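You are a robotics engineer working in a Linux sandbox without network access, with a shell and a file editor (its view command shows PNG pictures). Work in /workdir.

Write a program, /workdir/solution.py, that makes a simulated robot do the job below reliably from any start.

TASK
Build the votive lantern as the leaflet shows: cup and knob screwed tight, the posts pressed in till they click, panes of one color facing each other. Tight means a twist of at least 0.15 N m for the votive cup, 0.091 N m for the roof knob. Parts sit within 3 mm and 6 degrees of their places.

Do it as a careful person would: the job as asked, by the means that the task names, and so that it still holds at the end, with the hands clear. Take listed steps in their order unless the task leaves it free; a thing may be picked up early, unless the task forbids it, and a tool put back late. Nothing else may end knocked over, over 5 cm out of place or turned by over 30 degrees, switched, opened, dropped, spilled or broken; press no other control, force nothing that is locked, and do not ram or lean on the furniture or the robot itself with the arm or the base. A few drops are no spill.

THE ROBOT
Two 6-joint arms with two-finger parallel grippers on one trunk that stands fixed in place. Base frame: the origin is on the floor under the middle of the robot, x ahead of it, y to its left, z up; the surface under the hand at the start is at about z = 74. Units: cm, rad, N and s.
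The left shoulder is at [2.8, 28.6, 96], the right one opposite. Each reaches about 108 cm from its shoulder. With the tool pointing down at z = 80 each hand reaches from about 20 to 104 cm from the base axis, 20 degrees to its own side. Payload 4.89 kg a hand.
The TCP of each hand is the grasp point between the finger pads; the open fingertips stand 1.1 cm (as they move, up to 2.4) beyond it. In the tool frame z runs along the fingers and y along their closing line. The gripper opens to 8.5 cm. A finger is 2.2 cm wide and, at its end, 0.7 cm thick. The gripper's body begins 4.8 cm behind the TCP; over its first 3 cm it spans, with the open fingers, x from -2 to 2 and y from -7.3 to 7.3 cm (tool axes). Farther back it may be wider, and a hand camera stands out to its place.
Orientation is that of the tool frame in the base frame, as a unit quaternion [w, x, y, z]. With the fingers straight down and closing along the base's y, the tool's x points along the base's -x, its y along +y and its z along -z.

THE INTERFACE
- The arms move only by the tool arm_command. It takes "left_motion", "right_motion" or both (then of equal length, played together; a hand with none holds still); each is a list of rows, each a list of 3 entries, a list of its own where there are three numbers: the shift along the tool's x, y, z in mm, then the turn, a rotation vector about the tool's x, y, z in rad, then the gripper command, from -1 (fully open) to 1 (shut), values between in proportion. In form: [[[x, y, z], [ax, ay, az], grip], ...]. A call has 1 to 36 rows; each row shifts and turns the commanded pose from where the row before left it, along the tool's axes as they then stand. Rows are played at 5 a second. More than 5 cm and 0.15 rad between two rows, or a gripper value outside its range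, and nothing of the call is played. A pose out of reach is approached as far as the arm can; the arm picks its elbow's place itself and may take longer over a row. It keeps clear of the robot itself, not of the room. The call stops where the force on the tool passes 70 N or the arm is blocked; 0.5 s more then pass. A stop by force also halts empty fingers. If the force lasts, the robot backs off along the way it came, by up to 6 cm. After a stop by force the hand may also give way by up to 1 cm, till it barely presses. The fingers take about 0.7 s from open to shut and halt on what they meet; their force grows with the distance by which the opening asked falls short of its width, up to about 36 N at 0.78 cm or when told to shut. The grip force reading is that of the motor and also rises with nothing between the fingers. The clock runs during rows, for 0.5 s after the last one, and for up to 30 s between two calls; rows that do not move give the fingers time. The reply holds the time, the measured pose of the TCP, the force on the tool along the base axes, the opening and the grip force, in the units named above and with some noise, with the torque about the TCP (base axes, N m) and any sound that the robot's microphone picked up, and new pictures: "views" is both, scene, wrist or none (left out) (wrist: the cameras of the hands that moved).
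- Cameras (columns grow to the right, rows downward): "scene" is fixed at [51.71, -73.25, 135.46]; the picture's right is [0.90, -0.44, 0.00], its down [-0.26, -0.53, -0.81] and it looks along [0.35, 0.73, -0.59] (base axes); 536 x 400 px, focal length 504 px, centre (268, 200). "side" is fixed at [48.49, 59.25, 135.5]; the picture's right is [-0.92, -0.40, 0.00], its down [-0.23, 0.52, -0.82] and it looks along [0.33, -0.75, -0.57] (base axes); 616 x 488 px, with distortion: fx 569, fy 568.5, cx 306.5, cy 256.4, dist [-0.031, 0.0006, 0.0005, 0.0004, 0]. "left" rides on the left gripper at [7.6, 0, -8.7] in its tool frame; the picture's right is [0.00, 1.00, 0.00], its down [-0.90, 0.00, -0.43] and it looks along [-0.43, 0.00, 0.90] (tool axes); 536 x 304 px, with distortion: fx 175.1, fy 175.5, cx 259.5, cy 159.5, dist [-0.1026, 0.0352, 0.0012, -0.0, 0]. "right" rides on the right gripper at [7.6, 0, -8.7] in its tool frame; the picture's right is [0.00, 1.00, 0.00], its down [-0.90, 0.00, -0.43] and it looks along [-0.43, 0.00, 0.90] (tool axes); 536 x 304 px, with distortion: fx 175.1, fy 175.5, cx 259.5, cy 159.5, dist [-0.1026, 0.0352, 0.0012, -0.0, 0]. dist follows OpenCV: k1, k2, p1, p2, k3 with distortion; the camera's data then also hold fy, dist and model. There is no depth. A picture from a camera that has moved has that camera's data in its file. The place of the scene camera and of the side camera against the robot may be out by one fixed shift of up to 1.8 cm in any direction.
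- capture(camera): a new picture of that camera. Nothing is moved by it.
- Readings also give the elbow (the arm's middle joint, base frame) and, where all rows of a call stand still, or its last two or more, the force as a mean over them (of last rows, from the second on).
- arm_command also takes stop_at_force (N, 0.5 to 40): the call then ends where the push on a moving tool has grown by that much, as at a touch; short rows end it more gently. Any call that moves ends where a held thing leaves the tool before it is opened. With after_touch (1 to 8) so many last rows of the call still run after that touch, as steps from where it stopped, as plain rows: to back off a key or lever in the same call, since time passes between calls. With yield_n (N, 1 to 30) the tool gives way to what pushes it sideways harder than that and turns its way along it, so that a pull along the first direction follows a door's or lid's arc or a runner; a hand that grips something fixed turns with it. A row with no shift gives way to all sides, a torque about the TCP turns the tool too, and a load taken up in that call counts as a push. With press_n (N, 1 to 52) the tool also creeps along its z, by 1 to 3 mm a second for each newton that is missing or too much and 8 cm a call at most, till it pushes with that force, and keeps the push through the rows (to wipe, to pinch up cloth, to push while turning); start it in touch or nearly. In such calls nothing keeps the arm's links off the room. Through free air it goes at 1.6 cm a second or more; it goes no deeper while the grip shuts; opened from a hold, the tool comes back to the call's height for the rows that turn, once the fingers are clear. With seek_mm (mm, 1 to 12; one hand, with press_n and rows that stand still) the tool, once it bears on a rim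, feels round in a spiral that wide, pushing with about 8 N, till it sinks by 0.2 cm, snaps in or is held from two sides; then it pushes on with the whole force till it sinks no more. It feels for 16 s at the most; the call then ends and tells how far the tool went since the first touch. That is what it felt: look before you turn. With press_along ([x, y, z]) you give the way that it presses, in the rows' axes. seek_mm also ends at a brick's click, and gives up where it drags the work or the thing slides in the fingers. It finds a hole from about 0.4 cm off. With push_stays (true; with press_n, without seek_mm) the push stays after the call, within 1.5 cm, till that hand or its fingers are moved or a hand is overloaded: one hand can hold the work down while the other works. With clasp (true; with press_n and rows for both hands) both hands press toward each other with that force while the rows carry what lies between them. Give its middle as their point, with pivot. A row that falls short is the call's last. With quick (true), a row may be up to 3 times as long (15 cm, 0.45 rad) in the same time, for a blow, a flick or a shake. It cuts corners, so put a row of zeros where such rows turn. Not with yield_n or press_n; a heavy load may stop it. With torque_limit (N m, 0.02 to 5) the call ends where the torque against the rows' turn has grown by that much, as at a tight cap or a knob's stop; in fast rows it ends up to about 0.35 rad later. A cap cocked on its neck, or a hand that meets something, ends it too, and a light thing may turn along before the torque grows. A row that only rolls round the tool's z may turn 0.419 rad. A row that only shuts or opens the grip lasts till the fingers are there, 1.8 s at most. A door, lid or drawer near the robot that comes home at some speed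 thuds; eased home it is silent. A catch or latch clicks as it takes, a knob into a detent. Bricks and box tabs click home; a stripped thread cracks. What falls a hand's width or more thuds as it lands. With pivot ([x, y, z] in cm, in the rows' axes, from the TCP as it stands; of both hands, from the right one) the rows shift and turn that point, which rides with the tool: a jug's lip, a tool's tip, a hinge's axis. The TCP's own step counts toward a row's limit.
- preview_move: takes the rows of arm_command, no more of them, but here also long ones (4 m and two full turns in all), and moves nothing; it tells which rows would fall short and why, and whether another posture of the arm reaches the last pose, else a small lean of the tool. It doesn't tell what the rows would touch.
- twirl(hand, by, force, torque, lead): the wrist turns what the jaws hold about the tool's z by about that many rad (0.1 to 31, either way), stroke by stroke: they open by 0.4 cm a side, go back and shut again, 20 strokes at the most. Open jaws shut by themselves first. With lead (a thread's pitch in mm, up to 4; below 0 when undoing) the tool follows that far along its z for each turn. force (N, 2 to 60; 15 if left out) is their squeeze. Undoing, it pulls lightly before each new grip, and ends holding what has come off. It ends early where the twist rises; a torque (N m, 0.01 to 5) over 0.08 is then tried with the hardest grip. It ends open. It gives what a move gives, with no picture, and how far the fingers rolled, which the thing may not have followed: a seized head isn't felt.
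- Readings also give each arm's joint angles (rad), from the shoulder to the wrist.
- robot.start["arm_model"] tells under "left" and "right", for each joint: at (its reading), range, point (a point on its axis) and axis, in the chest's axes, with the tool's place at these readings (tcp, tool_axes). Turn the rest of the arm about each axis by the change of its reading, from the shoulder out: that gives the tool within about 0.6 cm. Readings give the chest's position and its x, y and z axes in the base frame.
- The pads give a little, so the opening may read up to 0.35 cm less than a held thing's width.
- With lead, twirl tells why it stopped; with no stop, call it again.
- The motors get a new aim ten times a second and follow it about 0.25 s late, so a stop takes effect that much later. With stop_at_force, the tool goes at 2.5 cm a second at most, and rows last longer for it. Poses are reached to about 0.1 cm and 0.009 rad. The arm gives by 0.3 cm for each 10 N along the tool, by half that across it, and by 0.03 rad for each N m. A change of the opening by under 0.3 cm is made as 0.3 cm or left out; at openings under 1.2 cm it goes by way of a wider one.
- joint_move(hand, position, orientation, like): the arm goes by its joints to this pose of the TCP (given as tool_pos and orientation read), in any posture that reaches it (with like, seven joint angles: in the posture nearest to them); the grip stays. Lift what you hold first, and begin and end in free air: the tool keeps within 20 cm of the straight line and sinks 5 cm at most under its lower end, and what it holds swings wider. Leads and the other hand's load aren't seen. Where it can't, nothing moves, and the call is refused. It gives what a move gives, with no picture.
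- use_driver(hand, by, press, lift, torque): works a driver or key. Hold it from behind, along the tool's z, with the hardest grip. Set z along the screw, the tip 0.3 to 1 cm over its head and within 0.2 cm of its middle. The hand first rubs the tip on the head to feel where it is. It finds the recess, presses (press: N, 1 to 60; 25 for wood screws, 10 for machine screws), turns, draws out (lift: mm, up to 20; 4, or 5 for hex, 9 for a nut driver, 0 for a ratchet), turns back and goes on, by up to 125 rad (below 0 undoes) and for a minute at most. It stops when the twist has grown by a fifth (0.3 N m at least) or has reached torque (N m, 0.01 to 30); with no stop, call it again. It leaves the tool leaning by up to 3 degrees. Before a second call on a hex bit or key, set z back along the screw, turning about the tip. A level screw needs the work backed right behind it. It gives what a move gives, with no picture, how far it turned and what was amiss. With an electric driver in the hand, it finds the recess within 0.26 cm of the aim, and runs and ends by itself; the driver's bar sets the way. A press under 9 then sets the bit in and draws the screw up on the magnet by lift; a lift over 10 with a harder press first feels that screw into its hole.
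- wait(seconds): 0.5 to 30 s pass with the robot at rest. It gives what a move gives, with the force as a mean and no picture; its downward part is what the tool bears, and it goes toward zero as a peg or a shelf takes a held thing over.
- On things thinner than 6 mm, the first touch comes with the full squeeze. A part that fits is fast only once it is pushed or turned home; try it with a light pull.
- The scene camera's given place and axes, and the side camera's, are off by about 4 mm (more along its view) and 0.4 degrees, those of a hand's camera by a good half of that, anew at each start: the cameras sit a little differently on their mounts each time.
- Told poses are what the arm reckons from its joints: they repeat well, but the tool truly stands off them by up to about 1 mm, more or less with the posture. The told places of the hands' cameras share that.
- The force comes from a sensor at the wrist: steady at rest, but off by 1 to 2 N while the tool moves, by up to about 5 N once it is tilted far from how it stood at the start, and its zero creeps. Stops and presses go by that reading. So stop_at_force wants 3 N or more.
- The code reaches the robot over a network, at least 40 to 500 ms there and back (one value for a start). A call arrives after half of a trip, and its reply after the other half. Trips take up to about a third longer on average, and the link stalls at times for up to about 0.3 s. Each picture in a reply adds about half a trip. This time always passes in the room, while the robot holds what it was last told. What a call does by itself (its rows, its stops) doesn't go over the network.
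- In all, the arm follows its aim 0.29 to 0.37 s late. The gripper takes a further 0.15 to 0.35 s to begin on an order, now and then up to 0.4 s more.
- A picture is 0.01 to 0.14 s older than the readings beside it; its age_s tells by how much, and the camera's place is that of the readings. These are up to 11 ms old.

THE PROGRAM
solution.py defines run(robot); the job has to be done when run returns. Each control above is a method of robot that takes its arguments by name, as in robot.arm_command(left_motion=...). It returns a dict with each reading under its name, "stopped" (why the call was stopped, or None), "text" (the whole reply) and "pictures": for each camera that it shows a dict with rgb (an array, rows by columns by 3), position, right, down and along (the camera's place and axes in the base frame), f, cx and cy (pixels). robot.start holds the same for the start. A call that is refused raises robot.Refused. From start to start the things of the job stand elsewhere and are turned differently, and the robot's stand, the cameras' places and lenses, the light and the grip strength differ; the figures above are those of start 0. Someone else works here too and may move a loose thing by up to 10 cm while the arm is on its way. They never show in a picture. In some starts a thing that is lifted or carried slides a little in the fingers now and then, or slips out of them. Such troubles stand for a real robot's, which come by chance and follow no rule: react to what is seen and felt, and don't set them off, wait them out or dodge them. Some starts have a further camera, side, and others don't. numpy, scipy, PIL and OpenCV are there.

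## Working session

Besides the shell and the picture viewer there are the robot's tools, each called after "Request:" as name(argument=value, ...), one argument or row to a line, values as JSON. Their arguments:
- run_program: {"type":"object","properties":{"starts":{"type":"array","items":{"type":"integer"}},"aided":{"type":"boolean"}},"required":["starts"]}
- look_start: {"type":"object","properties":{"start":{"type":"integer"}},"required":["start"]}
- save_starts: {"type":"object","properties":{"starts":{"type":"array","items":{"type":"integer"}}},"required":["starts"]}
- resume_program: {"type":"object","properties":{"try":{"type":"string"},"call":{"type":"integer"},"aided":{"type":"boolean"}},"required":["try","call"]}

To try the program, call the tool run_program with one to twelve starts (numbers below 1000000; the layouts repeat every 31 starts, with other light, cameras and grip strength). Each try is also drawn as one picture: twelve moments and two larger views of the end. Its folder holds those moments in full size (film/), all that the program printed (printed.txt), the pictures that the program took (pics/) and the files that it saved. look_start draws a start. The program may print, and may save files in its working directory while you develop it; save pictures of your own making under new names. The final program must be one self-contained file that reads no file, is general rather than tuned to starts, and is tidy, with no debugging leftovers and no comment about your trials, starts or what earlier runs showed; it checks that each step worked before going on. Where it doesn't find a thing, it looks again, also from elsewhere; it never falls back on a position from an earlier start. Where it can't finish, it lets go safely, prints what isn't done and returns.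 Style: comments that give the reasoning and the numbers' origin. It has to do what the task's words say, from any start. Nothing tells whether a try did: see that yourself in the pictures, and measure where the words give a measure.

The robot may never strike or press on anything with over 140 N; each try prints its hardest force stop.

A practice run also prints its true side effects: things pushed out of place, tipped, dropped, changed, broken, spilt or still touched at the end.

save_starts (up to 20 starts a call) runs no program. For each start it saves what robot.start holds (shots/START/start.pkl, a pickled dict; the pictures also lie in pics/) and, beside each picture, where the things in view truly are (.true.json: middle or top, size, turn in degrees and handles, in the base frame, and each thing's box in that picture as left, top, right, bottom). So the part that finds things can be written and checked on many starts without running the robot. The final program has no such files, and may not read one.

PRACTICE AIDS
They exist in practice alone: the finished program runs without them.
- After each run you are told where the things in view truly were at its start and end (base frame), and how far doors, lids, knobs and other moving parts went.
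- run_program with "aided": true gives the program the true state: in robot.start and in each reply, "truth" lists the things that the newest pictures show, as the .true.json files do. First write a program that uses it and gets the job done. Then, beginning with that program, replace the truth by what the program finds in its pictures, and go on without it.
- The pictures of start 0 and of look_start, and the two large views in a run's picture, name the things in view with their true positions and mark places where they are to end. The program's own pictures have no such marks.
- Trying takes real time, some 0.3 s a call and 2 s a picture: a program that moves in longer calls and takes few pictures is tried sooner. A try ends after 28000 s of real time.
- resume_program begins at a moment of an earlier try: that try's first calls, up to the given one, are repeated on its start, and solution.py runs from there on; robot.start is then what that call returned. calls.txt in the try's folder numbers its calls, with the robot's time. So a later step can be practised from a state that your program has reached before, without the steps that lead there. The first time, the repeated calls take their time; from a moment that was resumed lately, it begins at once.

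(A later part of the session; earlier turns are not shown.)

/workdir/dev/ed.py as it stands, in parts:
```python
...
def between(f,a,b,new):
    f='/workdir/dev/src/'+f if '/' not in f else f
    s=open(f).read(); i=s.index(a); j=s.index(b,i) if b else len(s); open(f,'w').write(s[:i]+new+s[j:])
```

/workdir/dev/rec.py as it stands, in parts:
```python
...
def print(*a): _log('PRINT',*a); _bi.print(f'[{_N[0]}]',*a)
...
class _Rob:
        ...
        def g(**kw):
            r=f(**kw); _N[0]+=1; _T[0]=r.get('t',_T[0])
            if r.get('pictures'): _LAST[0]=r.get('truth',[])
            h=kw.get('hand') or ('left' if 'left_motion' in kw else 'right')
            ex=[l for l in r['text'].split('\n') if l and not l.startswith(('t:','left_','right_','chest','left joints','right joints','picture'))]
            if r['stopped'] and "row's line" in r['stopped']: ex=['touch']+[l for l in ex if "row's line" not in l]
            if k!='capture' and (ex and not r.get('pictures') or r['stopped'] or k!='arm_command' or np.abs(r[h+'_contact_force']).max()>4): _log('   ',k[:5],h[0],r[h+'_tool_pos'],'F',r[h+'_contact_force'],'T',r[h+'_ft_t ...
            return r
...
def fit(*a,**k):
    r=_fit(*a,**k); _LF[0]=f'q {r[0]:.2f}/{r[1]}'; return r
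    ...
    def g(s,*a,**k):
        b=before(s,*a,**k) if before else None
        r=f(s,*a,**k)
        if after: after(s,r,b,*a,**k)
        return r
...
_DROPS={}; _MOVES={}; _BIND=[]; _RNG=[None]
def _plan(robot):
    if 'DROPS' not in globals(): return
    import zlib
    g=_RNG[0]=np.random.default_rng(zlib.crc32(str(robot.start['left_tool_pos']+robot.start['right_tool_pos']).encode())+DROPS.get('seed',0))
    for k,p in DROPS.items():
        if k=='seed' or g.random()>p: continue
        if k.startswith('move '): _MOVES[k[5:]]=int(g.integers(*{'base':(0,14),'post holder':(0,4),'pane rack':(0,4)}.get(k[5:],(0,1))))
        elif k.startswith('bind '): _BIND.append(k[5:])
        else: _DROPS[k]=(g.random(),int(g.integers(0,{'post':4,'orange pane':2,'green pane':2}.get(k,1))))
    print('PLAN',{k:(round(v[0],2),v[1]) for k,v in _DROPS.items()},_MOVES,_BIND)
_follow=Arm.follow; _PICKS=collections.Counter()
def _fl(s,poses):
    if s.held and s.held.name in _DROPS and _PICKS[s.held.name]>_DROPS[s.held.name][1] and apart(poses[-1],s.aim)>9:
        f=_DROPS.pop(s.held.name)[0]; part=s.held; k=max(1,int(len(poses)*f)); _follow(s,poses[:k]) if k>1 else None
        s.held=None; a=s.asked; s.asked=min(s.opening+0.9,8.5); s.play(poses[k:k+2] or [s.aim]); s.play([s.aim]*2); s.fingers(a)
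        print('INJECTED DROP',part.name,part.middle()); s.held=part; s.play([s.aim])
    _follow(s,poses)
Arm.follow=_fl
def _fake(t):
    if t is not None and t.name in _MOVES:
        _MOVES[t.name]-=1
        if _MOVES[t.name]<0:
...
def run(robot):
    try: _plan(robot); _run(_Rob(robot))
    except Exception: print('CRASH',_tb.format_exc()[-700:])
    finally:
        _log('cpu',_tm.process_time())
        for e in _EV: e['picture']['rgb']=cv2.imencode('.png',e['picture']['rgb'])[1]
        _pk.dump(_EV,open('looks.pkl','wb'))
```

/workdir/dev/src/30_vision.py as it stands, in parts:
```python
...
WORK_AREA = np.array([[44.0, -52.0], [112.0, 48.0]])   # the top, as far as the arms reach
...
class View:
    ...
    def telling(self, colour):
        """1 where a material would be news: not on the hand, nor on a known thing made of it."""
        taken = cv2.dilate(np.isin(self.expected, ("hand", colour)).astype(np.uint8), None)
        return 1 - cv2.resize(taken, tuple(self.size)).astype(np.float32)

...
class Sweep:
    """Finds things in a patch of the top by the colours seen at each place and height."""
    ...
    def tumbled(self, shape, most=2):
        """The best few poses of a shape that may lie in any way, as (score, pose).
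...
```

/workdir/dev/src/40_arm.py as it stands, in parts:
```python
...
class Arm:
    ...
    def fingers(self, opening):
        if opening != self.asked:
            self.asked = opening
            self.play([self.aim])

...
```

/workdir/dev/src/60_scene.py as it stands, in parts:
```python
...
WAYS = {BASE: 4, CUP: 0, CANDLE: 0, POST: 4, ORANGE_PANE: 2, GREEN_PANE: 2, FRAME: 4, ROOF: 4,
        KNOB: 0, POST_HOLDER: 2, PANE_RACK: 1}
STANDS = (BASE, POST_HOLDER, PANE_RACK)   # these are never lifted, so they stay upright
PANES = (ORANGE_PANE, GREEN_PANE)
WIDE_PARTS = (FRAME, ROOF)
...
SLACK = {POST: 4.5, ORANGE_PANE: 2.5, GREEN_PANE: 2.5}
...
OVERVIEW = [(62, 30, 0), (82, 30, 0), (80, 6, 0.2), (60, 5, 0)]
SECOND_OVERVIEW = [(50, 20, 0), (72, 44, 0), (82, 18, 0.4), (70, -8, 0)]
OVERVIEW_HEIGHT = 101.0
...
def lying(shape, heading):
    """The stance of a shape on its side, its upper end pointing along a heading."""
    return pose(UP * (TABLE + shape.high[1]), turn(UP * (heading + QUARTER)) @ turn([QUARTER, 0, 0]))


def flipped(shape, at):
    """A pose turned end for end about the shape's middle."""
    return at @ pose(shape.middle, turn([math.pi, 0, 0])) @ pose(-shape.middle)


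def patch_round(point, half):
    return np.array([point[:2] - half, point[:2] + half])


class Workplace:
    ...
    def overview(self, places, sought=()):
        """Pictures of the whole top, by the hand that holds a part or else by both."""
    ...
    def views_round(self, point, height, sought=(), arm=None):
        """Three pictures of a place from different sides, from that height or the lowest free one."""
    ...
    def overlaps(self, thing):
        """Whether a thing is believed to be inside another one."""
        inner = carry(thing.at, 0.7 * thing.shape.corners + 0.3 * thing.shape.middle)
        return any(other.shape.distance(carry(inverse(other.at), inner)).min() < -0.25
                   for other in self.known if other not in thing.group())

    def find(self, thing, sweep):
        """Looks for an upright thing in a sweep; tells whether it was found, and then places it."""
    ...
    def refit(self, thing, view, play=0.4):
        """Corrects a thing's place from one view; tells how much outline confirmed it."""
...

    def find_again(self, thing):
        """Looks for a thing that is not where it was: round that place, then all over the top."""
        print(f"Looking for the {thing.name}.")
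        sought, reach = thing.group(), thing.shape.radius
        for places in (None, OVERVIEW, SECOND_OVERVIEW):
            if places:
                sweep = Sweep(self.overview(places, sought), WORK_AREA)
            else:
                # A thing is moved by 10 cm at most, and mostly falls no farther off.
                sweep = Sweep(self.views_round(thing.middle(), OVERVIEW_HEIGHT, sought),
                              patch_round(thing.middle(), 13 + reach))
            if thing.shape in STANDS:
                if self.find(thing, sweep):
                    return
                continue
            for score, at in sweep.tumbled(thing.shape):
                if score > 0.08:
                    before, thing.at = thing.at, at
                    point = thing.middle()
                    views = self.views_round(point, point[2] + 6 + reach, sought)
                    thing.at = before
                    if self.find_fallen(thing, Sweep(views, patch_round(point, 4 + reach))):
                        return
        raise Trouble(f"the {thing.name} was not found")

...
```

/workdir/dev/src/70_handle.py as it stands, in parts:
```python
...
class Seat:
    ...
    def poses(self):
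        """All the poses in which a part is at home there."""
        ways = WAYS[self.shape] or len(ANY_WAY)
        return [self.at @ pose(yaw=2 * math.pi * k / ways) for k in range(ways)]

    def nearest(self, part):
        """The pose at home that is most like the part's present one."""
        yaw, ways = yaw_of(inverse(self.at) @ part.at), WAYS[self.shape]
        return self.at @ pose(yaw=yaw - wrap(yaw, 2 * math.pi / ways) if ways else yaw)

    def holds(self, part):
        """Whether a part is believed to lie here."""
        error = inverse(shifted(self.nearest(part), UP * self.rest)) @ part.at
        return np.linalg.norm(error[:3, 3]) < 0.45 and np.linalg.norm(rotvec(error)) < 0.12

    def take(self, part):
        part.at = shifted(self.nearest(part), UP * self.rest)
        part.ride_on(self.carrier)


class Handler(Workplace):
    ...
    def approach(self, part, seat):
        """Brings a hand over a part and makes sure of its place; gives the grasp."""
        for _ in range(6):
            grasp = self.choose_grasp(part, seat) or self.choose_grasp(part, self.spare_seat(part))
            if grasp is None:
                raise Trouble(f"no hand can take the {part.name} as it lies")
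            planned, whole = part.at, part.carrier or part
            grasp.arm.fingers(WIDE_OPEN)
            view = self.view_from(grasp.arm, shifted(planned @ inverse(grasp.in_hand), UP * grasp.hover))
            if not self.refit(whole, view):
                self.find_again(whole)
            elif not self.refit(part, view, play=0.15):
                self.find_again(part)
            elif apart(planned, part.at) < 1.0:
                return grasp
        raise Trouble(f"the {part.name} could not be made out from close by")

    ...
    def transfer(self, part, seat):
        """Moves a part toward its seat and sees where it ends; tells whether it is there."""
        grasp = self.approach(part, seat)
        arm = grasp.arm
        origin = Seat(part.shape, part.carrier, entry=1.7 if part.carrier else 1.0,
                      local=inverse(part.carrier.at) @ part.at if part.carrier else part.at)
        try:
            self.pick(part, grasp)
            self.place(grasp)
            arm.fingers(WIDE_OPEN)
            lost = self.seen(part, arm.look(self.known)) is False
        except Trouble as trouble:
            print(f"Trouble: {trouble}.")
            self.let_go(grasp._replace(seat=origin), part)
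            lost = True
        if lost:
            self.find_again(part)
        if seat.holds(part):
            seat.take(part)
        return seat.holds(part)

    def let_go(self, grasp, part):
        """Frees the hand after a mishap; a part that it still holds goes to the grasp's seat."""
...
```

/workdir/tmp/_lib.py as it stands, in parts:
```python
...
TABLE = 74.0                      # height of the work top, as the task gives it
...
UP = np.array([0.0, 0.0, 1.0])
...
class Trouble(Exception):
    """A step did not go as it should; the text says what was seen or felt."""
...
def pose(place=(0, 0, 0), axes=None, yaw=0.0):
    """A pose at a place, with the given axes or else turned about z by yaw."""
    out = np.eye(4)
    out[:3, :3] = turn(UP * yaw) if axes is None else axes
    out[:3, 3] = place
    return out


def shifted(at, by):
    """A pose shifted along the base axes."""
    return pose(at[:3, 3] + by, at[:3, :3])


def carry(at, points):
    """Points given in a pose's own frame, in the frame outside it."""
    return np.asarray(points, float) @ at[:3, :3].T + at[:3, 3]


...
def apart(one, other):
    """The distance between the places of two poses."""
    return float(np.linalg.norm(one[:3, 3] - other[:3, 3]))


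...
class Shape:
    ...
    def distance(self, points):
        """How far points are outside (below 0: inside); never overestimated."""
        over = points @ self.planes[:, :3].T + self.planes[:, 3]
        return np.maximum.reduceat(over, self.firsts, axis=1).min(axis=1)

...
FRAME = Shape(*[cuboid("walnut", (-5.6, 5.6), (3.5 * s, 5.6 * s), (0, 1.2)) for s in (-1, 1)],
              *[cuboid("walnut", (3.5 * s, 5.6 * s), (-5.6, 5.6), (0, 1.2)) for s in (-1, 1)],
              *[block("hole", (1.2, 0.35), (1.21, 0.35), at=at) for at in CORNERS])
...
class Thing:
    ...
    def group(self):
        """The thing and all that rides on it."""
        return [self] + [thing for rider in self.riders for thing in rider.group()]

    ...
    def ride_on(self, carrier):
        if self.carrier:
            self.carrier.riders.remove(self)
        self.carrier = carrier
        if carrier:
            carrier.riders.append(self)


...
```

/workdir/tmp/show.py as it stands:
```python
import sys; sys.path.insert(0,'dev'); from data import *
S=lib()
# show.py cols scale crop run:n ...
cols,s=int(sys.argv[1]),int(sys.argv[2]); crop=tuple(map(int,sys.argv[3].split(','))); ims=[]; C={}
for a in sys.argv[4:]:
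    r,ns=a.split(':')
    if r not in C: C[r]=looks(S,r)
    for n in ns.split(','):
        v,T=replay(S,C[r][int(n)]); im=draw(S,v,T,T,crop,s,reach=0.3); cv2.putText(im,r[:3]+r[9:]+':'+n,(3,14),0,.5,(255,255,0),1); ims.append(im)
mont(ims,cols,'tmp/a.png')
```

```bash
cd /workdir; f=runs/018_start10/trace.txt; awk -F'[][]' '{split($2,a," "); if(a[1]>=31 && a[1]<=126) print}' $f | grep -v "op [0-9.]* \[\]" | cut -c1-165 | sed 's/array//g; s/arm_c//; s/  */ /g'
```

```text
[ 31 80] CAL left q 0.99/834 [-0.13 0.27 0.28] [-0.14 -0.04 0. ] err [-0.02 0.06 0. ] yaw -0.1 tilt 0.0/0
[ 31 80] GRASP cup left [ 69.09 -10.74 75.7 ] w 4.5 lean 0.00 spare 10.4 roll -0.0 cpu 0.1
[ 33 86] TRUTH new place votive cup [69.9, -2.5, 75.7] 173.0 0
[ 33 86] refit cup q 0.00/60 moved [0. 0.] err [-0.81 -8.24 -0. ] yaw 0.0 tilt 0.0/0
[ 33 86] PRINT Looking for the cup.
[ 40 108] tumbled [(0.96, ([70.3 , -2.31, 76.11]), ([-0.41, -0.15, -0.9 ])), (0.66, ([69.24, -4.39, 80.57]), ([0.06, 0.77, 0.63]))]
[ 46 124] tumbled [(0.85, ([70.42, -2.46, 76.51]), ([-0.34, -0.18, -0.92]))]
[ 46 124] fallen cup True [69.89 -2.72 75.64] axis [0.2 0.01 0.98] err [-0.01 -0.22 -0.06] yaw 0.0 tilt 11.8/0 cpu 0.6
[ 46 124] GRASP cup right [69.89 -2.72 75.64] w 4.5 lean 0.00 spare 17.6 roll 0.3 cpu 0.1
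[ 48 130] refit cup q 0.78/60 moved [ 0.05 -0.08] err [ 0.03 -0.3 -0.06] yaw 0.0 tilt 11.8/0
[ 48 130] refit cup q 0.80/60 moved [ 0. -0.] err [ 0.03 -0.3 -0.06] yaw 0.0 tilt 11.8/0
[ 55 144] held cup q 0.62/34 shift [0. 0. 0.] rot [ 0. -0. 0.] err [ 0.05 -0.01 -0.01] yaw 0.0 tilt 0.1/12
[ 55 144] refit base q 0.98/176 moved [ 0.17 -0.13] err [ 0.15 -0.07 0. ] yaw 0.2 tilt 0.0/0
[ 58 149] r [81.61, -3.49, 81.24] F [0.7, -0.3, 1.1] T [0.06, 0.08, 0.03] op 4.55 ['touch']
[ 62 154] r [81.59, -3.51, 81.22] F [0.4, -0.4, 1.2] T [0.08, 0.1, 0.01] op 4.55 ['touch']
[ 65 157] PRINT The cup stopped 0.8 cm over its seat; trying again.
[ 68 161] held cup q 0.55/33 shift [ 0.27 -0.02 -0.45] rot [ 0.01 -1.01 -0. ] err [-0.35 -0.04 0.43] yaw 0.0 tilt 1.0/12
[ 68 161] refit base q 0.99/176 moved [ 0.01 -0.01] err [ 0.16 -0.08 0. ] yaw 0.1 tilt 0.0/0
[ 70 163] held cup q 0.64/33 shift [ 0.03 -0.01 -0.02] rot [ 0.01 -0.26 -0. ] err [-0.31 -0. 0.43] yaw 0.0 tilt 0.1/11
[ 70 163] refit base q 0.98/178 moved [-0.02 0. ] err [ 0.14 -0.08 0. ] yaw 0.1 tilt 0.0/0
[ 73 168] r [82.05, -3.41, 81.29] F [0.4, -0.6, 0.6] T [0.11, 0.03, 0.01] op 4.55 ['touch']
[ 77 173] r [81.99, -3.5, 81.29] F [-0.1, -1.0, 1.2] T [0.14, 0.0, 0.01] op 4.55 ['touch']
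[ 81 178] r [81.98, -3.49, 81.29] F [0.4, -0.5, 1.0] T [0.08, 0.08, 0.01] op 4.55 ['touch']
[ 85 182] r [81.96, -3.57, 81.26] F [0.4, -0.5, 0.9] T [0.05, 0.08, 0.0] op 4.55 ['touch']
[ 89 187] r [81.96, -3.54, 81.25] F [0.2, -0.4, 1.0] T [0.07, 0.03, 0.02] op 4.55 ['touch']
[ 93 192] r [81.92, -3.65, 81.25] F [-0.1, -0.6, 0.9] T [0.1, 0.03, 0.01] op 4.55 ['touch']
[ 97 197] r [81.9, -3.64, 81.23] F [0.0, -0.3, 0.6] T [0.05, 0.01, -0.01] op 4.55 ['touch']
[100 200] PRINT The cup stopped 1.2 cm over its seat; trying again.
[103 204] held cup q 0.64/33 shift [ 0.02 -0.02 -0.04] rot [ 0. -0.13 0. ] err [-0.39 -0.08 0.42] yaw 0.0 tilt 0.3/10
[103 204] refit base q 0.97/178 moved [-0. -0.01] err [ 0.14 -0.08 0. ] yaw 0.0 tilt 0.0/0
[106 208] r [81.93, -3.47, 81.25] F [0.3, -0.5, 1.4] T [0.07, 0.05, 0.02] op 4.55 ['touch']
[110 213] r [81.93, -3.48, 81.24] F [0.3, -0.6, 0.5] T [0.11, 0.04, 0.02] op 4.55 ['touch']
[114 218] r [81.86, -3.4, 81.22] F [0.3, -0.7, 0.9] T [0.1, 0.09, 0.0] op 4.55 ['touch']
[118 223] r [81.79, -3.49, 81.18] F [-0.2, -0.6, 1.7] T [0.1, 0.02, 0.01] op 4.55 ['touch']
[122 228] r [81.82, -3.52, 81.21] F [0.5, -0.3, 0.9] T [0.04, 0.1, 0.0] op 4.55 ['touch']
[125 231] PRINT The cup stopped 1.2 cm over its seat; trying again.
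```

```bash
cd /workdir; f=runs/018_start10/trace.txt; awk -F'[][]' '{split($2,a," "); if(a[1]>=398 && a[1]<=422) print}' $f | grep -v "op [0-9.]* \[\]" | cut -c1-215 | sed 's/array//g; s/arm_c//; s/  */ /g'; export OMP_NUM_THREADS=1; python3 tmp/show.py 3 1 0,0,536,304 018_start10:417,419,421
```

```text
[400 804] TRUTH new place lantern post [77.5, 1.0, 81.8] -1.0 0
[400 804] seen post True 0.93/85 err [0.02 0.01 0.08] yaw -0.0 tilt 0.0/0
[400 804] GRASP post left [94.66 20.49 80.55] w 1.6 lean 0.15 spare 4.3 roll -0.1 cpu 0.0
[402 809] refit post holder q 0.94/189 moved [-0.08 0. ] err [-0.11 -0. -0. ] yaw 0.3 tilt 0.0/0
[402 809] refit post q 0.87/78 moved [-0.02 -0. ] err [-0.14 -0.01 0.05] yaw 0.3 tilt 0.0/0
[407 821] l [94.38, 20.5, 91.19] F [-0.2, 0.0, 0.6] T [0.01, -0.01, -0.01] op 0.0 ['stopped in row 8 (left hand): the held thing left the tool; the commanded pose is now the measured one']
[407 821] PRINT Trouble: the post slipped out of the left hand.
[409 825] PRINT Looking for the post.
[416 841] tumbled [(0.58, ([108.08, 7.44, 83.84]), ([-0.58, 0.4 , 0.71])), (0.35, ([94.77, 20.52, 79.9 ]), ([ 0.07, -0.05, -1. ]))]
[422 858] tumbled [(0.64, ([107.56, 7.27, 83.6 ]), ([-0.68, 0.37, 0.64]))]
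[422 858] fallen post True [107.57 7.06 83.52] axis [ 0.67 -0.49 -0.56] err [ 12.87 -13.44 3.02] yaw -42.3 tilt 123.9/0 cpu 0.3
[422 858] GRASP none post cpu 0.0
[422 858] GRASP none post cpu 0.0
[422 858] PRINT Trouble: no hand can take the post as it lies.Traceback (most recent call last):
  File "/workdir/tmp/show.py", line 9, in <module>
    v,T=replay(S,C[r][int(n)]); im=draw(S,v,T,T,crop,s,reach=0.3); cv2.putText(im,r[:3]+r[9:]+':'+n,(3,14),0,.5,(255,255,0),1); ims.append(im)
                 ~~~~^^^^^^^^
KeyError: 417
```

```bash
cd /workdir; export OMP_NUM_THREADS=1; python3 tmp/show.py 2 1 0,0,536,304 018_start10:412,414,416,420;  awk -F'[][]' '{split($2,a," "); if(a[1]>=255 && a[1]<=285 || a[1]>=360 && a[1]<=380) print}' runs/018_start2/trace.txt | grep -v "op [0-9.]* \[\]" | cut -c1-175 | sed 's/array//g; s/arm_c//; s/  */ /g'
```

```text
[255 669] refit pane rack q 0.81/299 moved [0.01 0.02] err [-0.01 -0.13 -0. ] yaw 0.5 tilt 0.0/0
[255 669] refit green pane q 0.93/107 moved [-0.02 0.01] err [-0.05 -0.13 0.05] yaw 0.8 tilt 0.0/0
[260 680] r [97.15, -25.46, 90.12] F [1.8, -0.2, -0.9] T [0.09, 0.24, 0.11] op 0.0 ['stopped in row 7 (right hand): the held thing left the tool; the commanded pos
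[260 680] PRINT Trouble: the green pane slipped out of the right hand.
[262 684] PRINT Looking for the green pane.
[269 703] tumbled [(0.78, ([ 97.84, -24.42, 80.21]), ([-0.2 , 0.05, 0.98])), (0.13, ([ 94.01, -24.58, 89.81]), ([ 0.43, 0.62, -0.66]))]
[275 720] tumbled [(0.76, ([ 97.63, -24.58, 80.27]), ([-0.13, 0.04, 0.99]))]
[275 720] fallen green pane True [ 97.36 -24.75 80.01] axis [-0.01 0.01 1. ] err [ 0.06 -0.15 0.71] yaw 0.4 tilt 1.1/0 cpu 0.3
[275 720] GRASP green pane right [ 97.36 -24.75 80.01] w 0.3 lean 0.45 spare 1.7 roll -1.6 cpu 0.1
[277 724] refit green pane q 0.85/111 moved [-0.04 -0.02] err [ 0.02 -0.16 0.71] yaw 0.3 tilt 1.1/0
[277 724] refit green pane q 0.85/111 moved [ 0. -0.] err [ 0.02 -0.16 0.71] yaw 0.3 tilt 1.1/0
[284 741] held green pane q 0.85/111 shift [0. 0. 0.] rot [-0. 0. 0.] err [ 0.01 -0.18 0.6 ] yaw -0.3 tilt 0.2/1
[284 741] refit base q 0.77/518 moved [ 0.01 -0.02] err [ 0.08 -0.09 0. ] yaw 0.5 tilt 0.0/0
[362 895] r [81.05, -13.79, 80.07] F [0.1, 0.3, -1.1] T [-0.02, 0.01, -0.02] op 0.0 ['stopped in row 4 (right hand): the held thing left the tool; the commanded po
[362 895] PRINT Trouble: the knob slipped out of the right hand.
[364 898] PRINT Looking for the knob.
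[371 914] tumbled [(0.61, ([ 81.27, -14.43, 75.22]), ([-0.68, -0.73, -0.02])), (0.27, ([ 81.03, -14.22, 78.78]), ([-0.73, 0.65, -0.23]))]
[377 931] tumbled [(0.75, ([ 81.44, -14.08, 75.11]), ([-0.02, -0.14, 0.99]))]
[377 931] fallen knob True [ 81.48 -14.02 75.03] axis [0. 0. 1.] err [-0.02 -0.12 0.03] yaw 0.0 tilt 0.2/0 cpu 0.6
[377 931] GRASP knob right [ 81.48 -14.02 75.03] w 2.55 lean 0.00 spare 12.2 roll -0.1 cpu 7.5
[379 944] refit knob q 0.90/42 moved [ 0.06 -0.05] err [ 0.04 -0.17 0.03] yaw 0.0 tilt 0.2/0
[379 944] refit knob q 0.90/42 moved [0. 0.] err [ 0.04 -0.17 0.03] yaw 0.0 tilt 0.2/0
```

View /workdir/tmp/a.png

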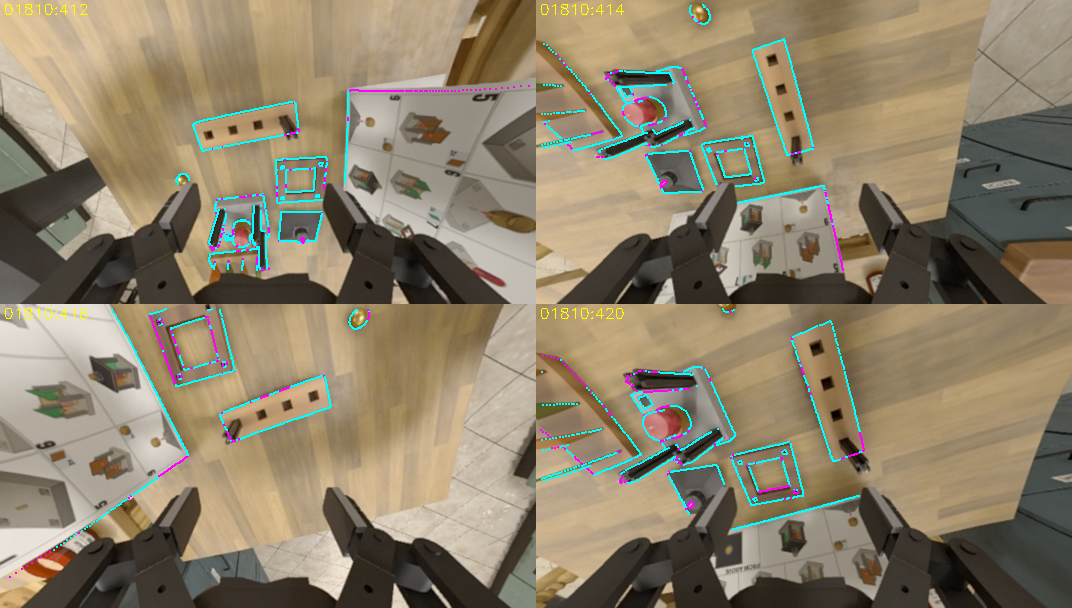

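```bash
cd /workdir; python3 - <<'E'
import sys; sys.path.insert(0,'dev'); from ed import *
sub('30_vision.py','''        """1 where a material would be news: not on the hand, nor on a known thing made of it."""
        taken = cv2.dilate(np.isin(self.expected, ("hand", colour)).astype(np.uint8), None)
''','''        """1 where a material would be news.

        That leaves out the hand, known things made of it, and the leaflet with its drawings.
        """
        taken = cv2.dilate(np.isin(self.expected, ("hand", "paper", colour)).astype(np.uint8), None)
''')
between('60_scene.py','''    def find_again(self, thing):''',None,'''    def find_again(self, thing, likely=()):
        """Looks for a thing that is not where it was: round that place, then all over the top."""
        print(f"Looking for the {thing.name}.")
        sought, reach, before = thing.group(), thing.shape.radius, thing.middle()
        for places in (None, OVERVIEW, SECOND_OVERVIEW):
            if places:
                sweep = Sweep(self.overview(places, sought), WORK_AREA)
            else:
                # A thing is moved by 10 cm at most, and mostly falls no farther off.
                sweep = Sweep(self.views_round(before, OVERVIEW_HEIGHT, sought),
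                              patch_round(before, 13 + reach))
            if thing.shape in STANDS:
                if self.find(thing, sweep):
                    return
                continue
            for score, at in sweep.tumbled(thing.shape):
                if score > 0.08:
                    point = carry(at, thing.shape.middle)
                    believed, thing.at = thing.at, at   # the hand is to keep clear of it there
                    views = self.views_round(point, point[2] + 6 + reach, sought)
                    thing.at = believed
                    if self.find_fallen(thing, Sweep(views, patch_round(point, 4 + reach)), likely):
                        return
        raise Trouble(f"the {thing.name} was not found")

    def propped(self, part):
        """Whether a part touches another thing, on which it could lie or lean."""
        skin = carry(part.at, part.shape.skin)
        return any(other.shape.distance(carry(inverse(other.at), skin)).min() < 0.5
                   for other in self.known if other not in (part, self.leaflet))

    def find_fallen(self, part, sweep, likely):
        """Makes out how a part lies in a small sweep; tells whether it did, and then places it.

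        The rough pose is tried as it is, and beside the ways in which such a part comes to
        rest. Those count for more, and the likely poses, such as its seats, for most.
        """
        shape, before = part.shape, part.at
        rough = sweep.tumbled(shape, most=1)[0][1]
        middle = carry(rough, shape.middle)
        stances = [pose(UP * TABLE, yaw=math.atan2(rough[1, 0], rough[0, 0]))]
        if not WAYS[shape]:
            stances.append(flipped(shape, stances[0]))
        if shape not in WIDE_PARTS:
            heading = math.atan2(rough[1, 2], rough[0, 2])
            count = 2 if shape in SLACK else 12
            stances += [lying(shape, heading + 2 * math.pi * k / count) for k in range(count)]
        trials = [(at, (0.1, 0.1, 0, 0, 0, 0.01), 1.4) for at in likely]
        trials += [(at, (0.5, 0.5, 0.5, 0.15, 0.15, 0.15), 1.0) for at in (rough, flipped(shape, rough))]
        for stance in stances:
            shift = middle - carry(stance, shape.middle)
            trials.append((shifted(stance, shift * [1, 1, 0]), (0.5, 0.5, 0, 0, 0, 0.15), 1.25))
            if shift[2] > 0.8:
                trials.append((shifted(stance, shift), (0.5, 0.5, 0.5, 0, 0, 0.15), 1.15))
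        best, best_merit = None, 10
        for at, play, weight in trials:
            part.at = at
            share, tried = fit(part, sweep.views, self.known, play)
            merit = weight * tried * (1.5 * share - 0.5)   # found edges less half of the missed
            sound = at[2, 3] == part.at[2, 3] and apart(at, part.at) < 0.4 if weight > 1.3 else (
                not self.overlaps(part) and (play[2] == 0 or self.propped(part)))
            if merit > best_merit and sound:
                best, best_merit = part.at, merit
        part.at = before if best is None else best
        if best is None:
            return False
        # Panes and frame look the same end for end: the upper end is the higher or nearer one.
        if shape in (*PANES, FRAME) and best[:3, 2] @ [-1, 0, 3] < 0:
            part.at = flipped(shape, best)
        part.ride_on(None)
        return True


''')
sub('60_scene.py','''            sound = at[2, 3] == part.at[2, 3] and apart(at, part.at) < 0.4 if weight > 1.3 else (
                not self.overlaps(part) and (play[2] == 0 or self.propped(part)))
            if merit > best_merit and sound:
''','''            if play is seated:
                sound = apart(at, part.at) < 0.4
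            else:
                sound = not self.overlaps(part) and (play[2] == 0 or self.propped(part))
            if merit > best_merit and sound:
''')
sub('60_scene.py','''        trials = [(at, (0.1, 0.1, 0, 0, 0, 0.01), 1.4) for at in likely]
        trials += [(at, (0.5, 0.5, 0.5, 0.15, 0.15, 0.15), 1.0) for at in (rough, flipped(shape, rough))]
''','''        seated, free = (0.1, 0.1, 0, 0, 0, 0.01), (0.5, 0.5, 0.5, 0.15, 0.15, 0.15)
        trials = [(at, seated, 1.4) for at in likely]
        trials += [(rough, free, 1.0), (flipped(shape, rough), free, 1.0)]
''')
sub('70_handle.py','''            if grasp is None:
                raise Trouble(f"no hand can take the {part.name} as it lies")
            planned''','''            if grasp is None:
                self.find_again(part)
                raise Trouble(f"no hand could take the {part.name} as it seemed to lie")
            planned''')
sub('70_handle.py','''            elif not self.refit(part, view, play=0.15):
                self.find_again(part)
''','''            elif not self.refit(part, view, play=0.15):
                self.find_again(part, [part.at])
''')
sub('70_handle.py','''        if lost:
            self.find_again(part)
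        if seat.holds(part):
            seat.take(part)
        return seat.holds(part)
''','''        if lost:
            self.find_again(part, [origin.resting(part), seat.resting(part)])
        for place in (origin, seat):
            if place.carrier and place.holds(part):
                place.take(part)
        return seat.holds(part)
''')
sub('70_handle.py','''    def holds(self, part):
        """Whether a part is believed to lie here."""
        error = inverse(shifted(self.nearest(part), UP * self.rest)) @ part.at
''','''    def resting(self, part):
        """The part's pose when it has just been set down here."""
        return shifted(self.nearest(part), UP * self.rest)

    def holds(self, part):
        """Whether a part is believed to lie here."""
        error = inverse(self.resting(part)) @ part.at
''')
sub('70_handle.py','''        part.at = shifted(self.nearest(part), UP * self.rest)
''','''        part.at = self.resting(part)
''')
between('/workdir/dev/rec.py','''        else: _DROPS[k]=''','''    print('PLAN''','''        else: _DROPS[k]=[g.uniform(1.5,8) if g.random()<DROPS.get('early',0.5) else g.uniform(8,40),int(g.integers(0,{'post':4,'orange pane':2,'green pane':2}.get(k,1)))]
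''')
sub('/workdir/dev/rec.py',"if k=='seed' or","if k in('seed','early') or")
between('/workdir/dev/rec.py','''def _fl(s,poses):''','''Arm.follow=_fl''','''def _fl(s,poses):
    if s.held and s.held.name in _DROPS and _PICKS[s.held.name]>_DROPS[s.held.name][1]:
        d=_DROPS[s.held.name]; run=np.cumsum([apart(a,b) for a,b in zip([s.aim]+poses,poses)])
        if run[-1]>d[0]:
            del _DROPS[s.held.name]; part=s.held; k=int(np.searchsorted(run,d[0])); _follow(s,poses[:k]) if k>0 else None
            s.held=None; a=s.asked; s.asked=min(s.opening+0.9,8.5); s.play(poses[k:k+2]); s.play([s.aim]*2); s.fingers(a)
            print('INJECTED DROP',part.name,part.middle()); s.held=part; s.play([s.aim])
        d[0]-=run[-1]
    _follow(s,poses)
''')
E
sh dev/build.sh "{'cup':.5,'candle':.5,'post':.8,'orange pane':.5,'green pane':.3,'frame':.4,'roof':.4,'knob':.5,'bind cup':.25,'bind knob':.25,'early':.4}"
```

```text
1833 solution.py
```

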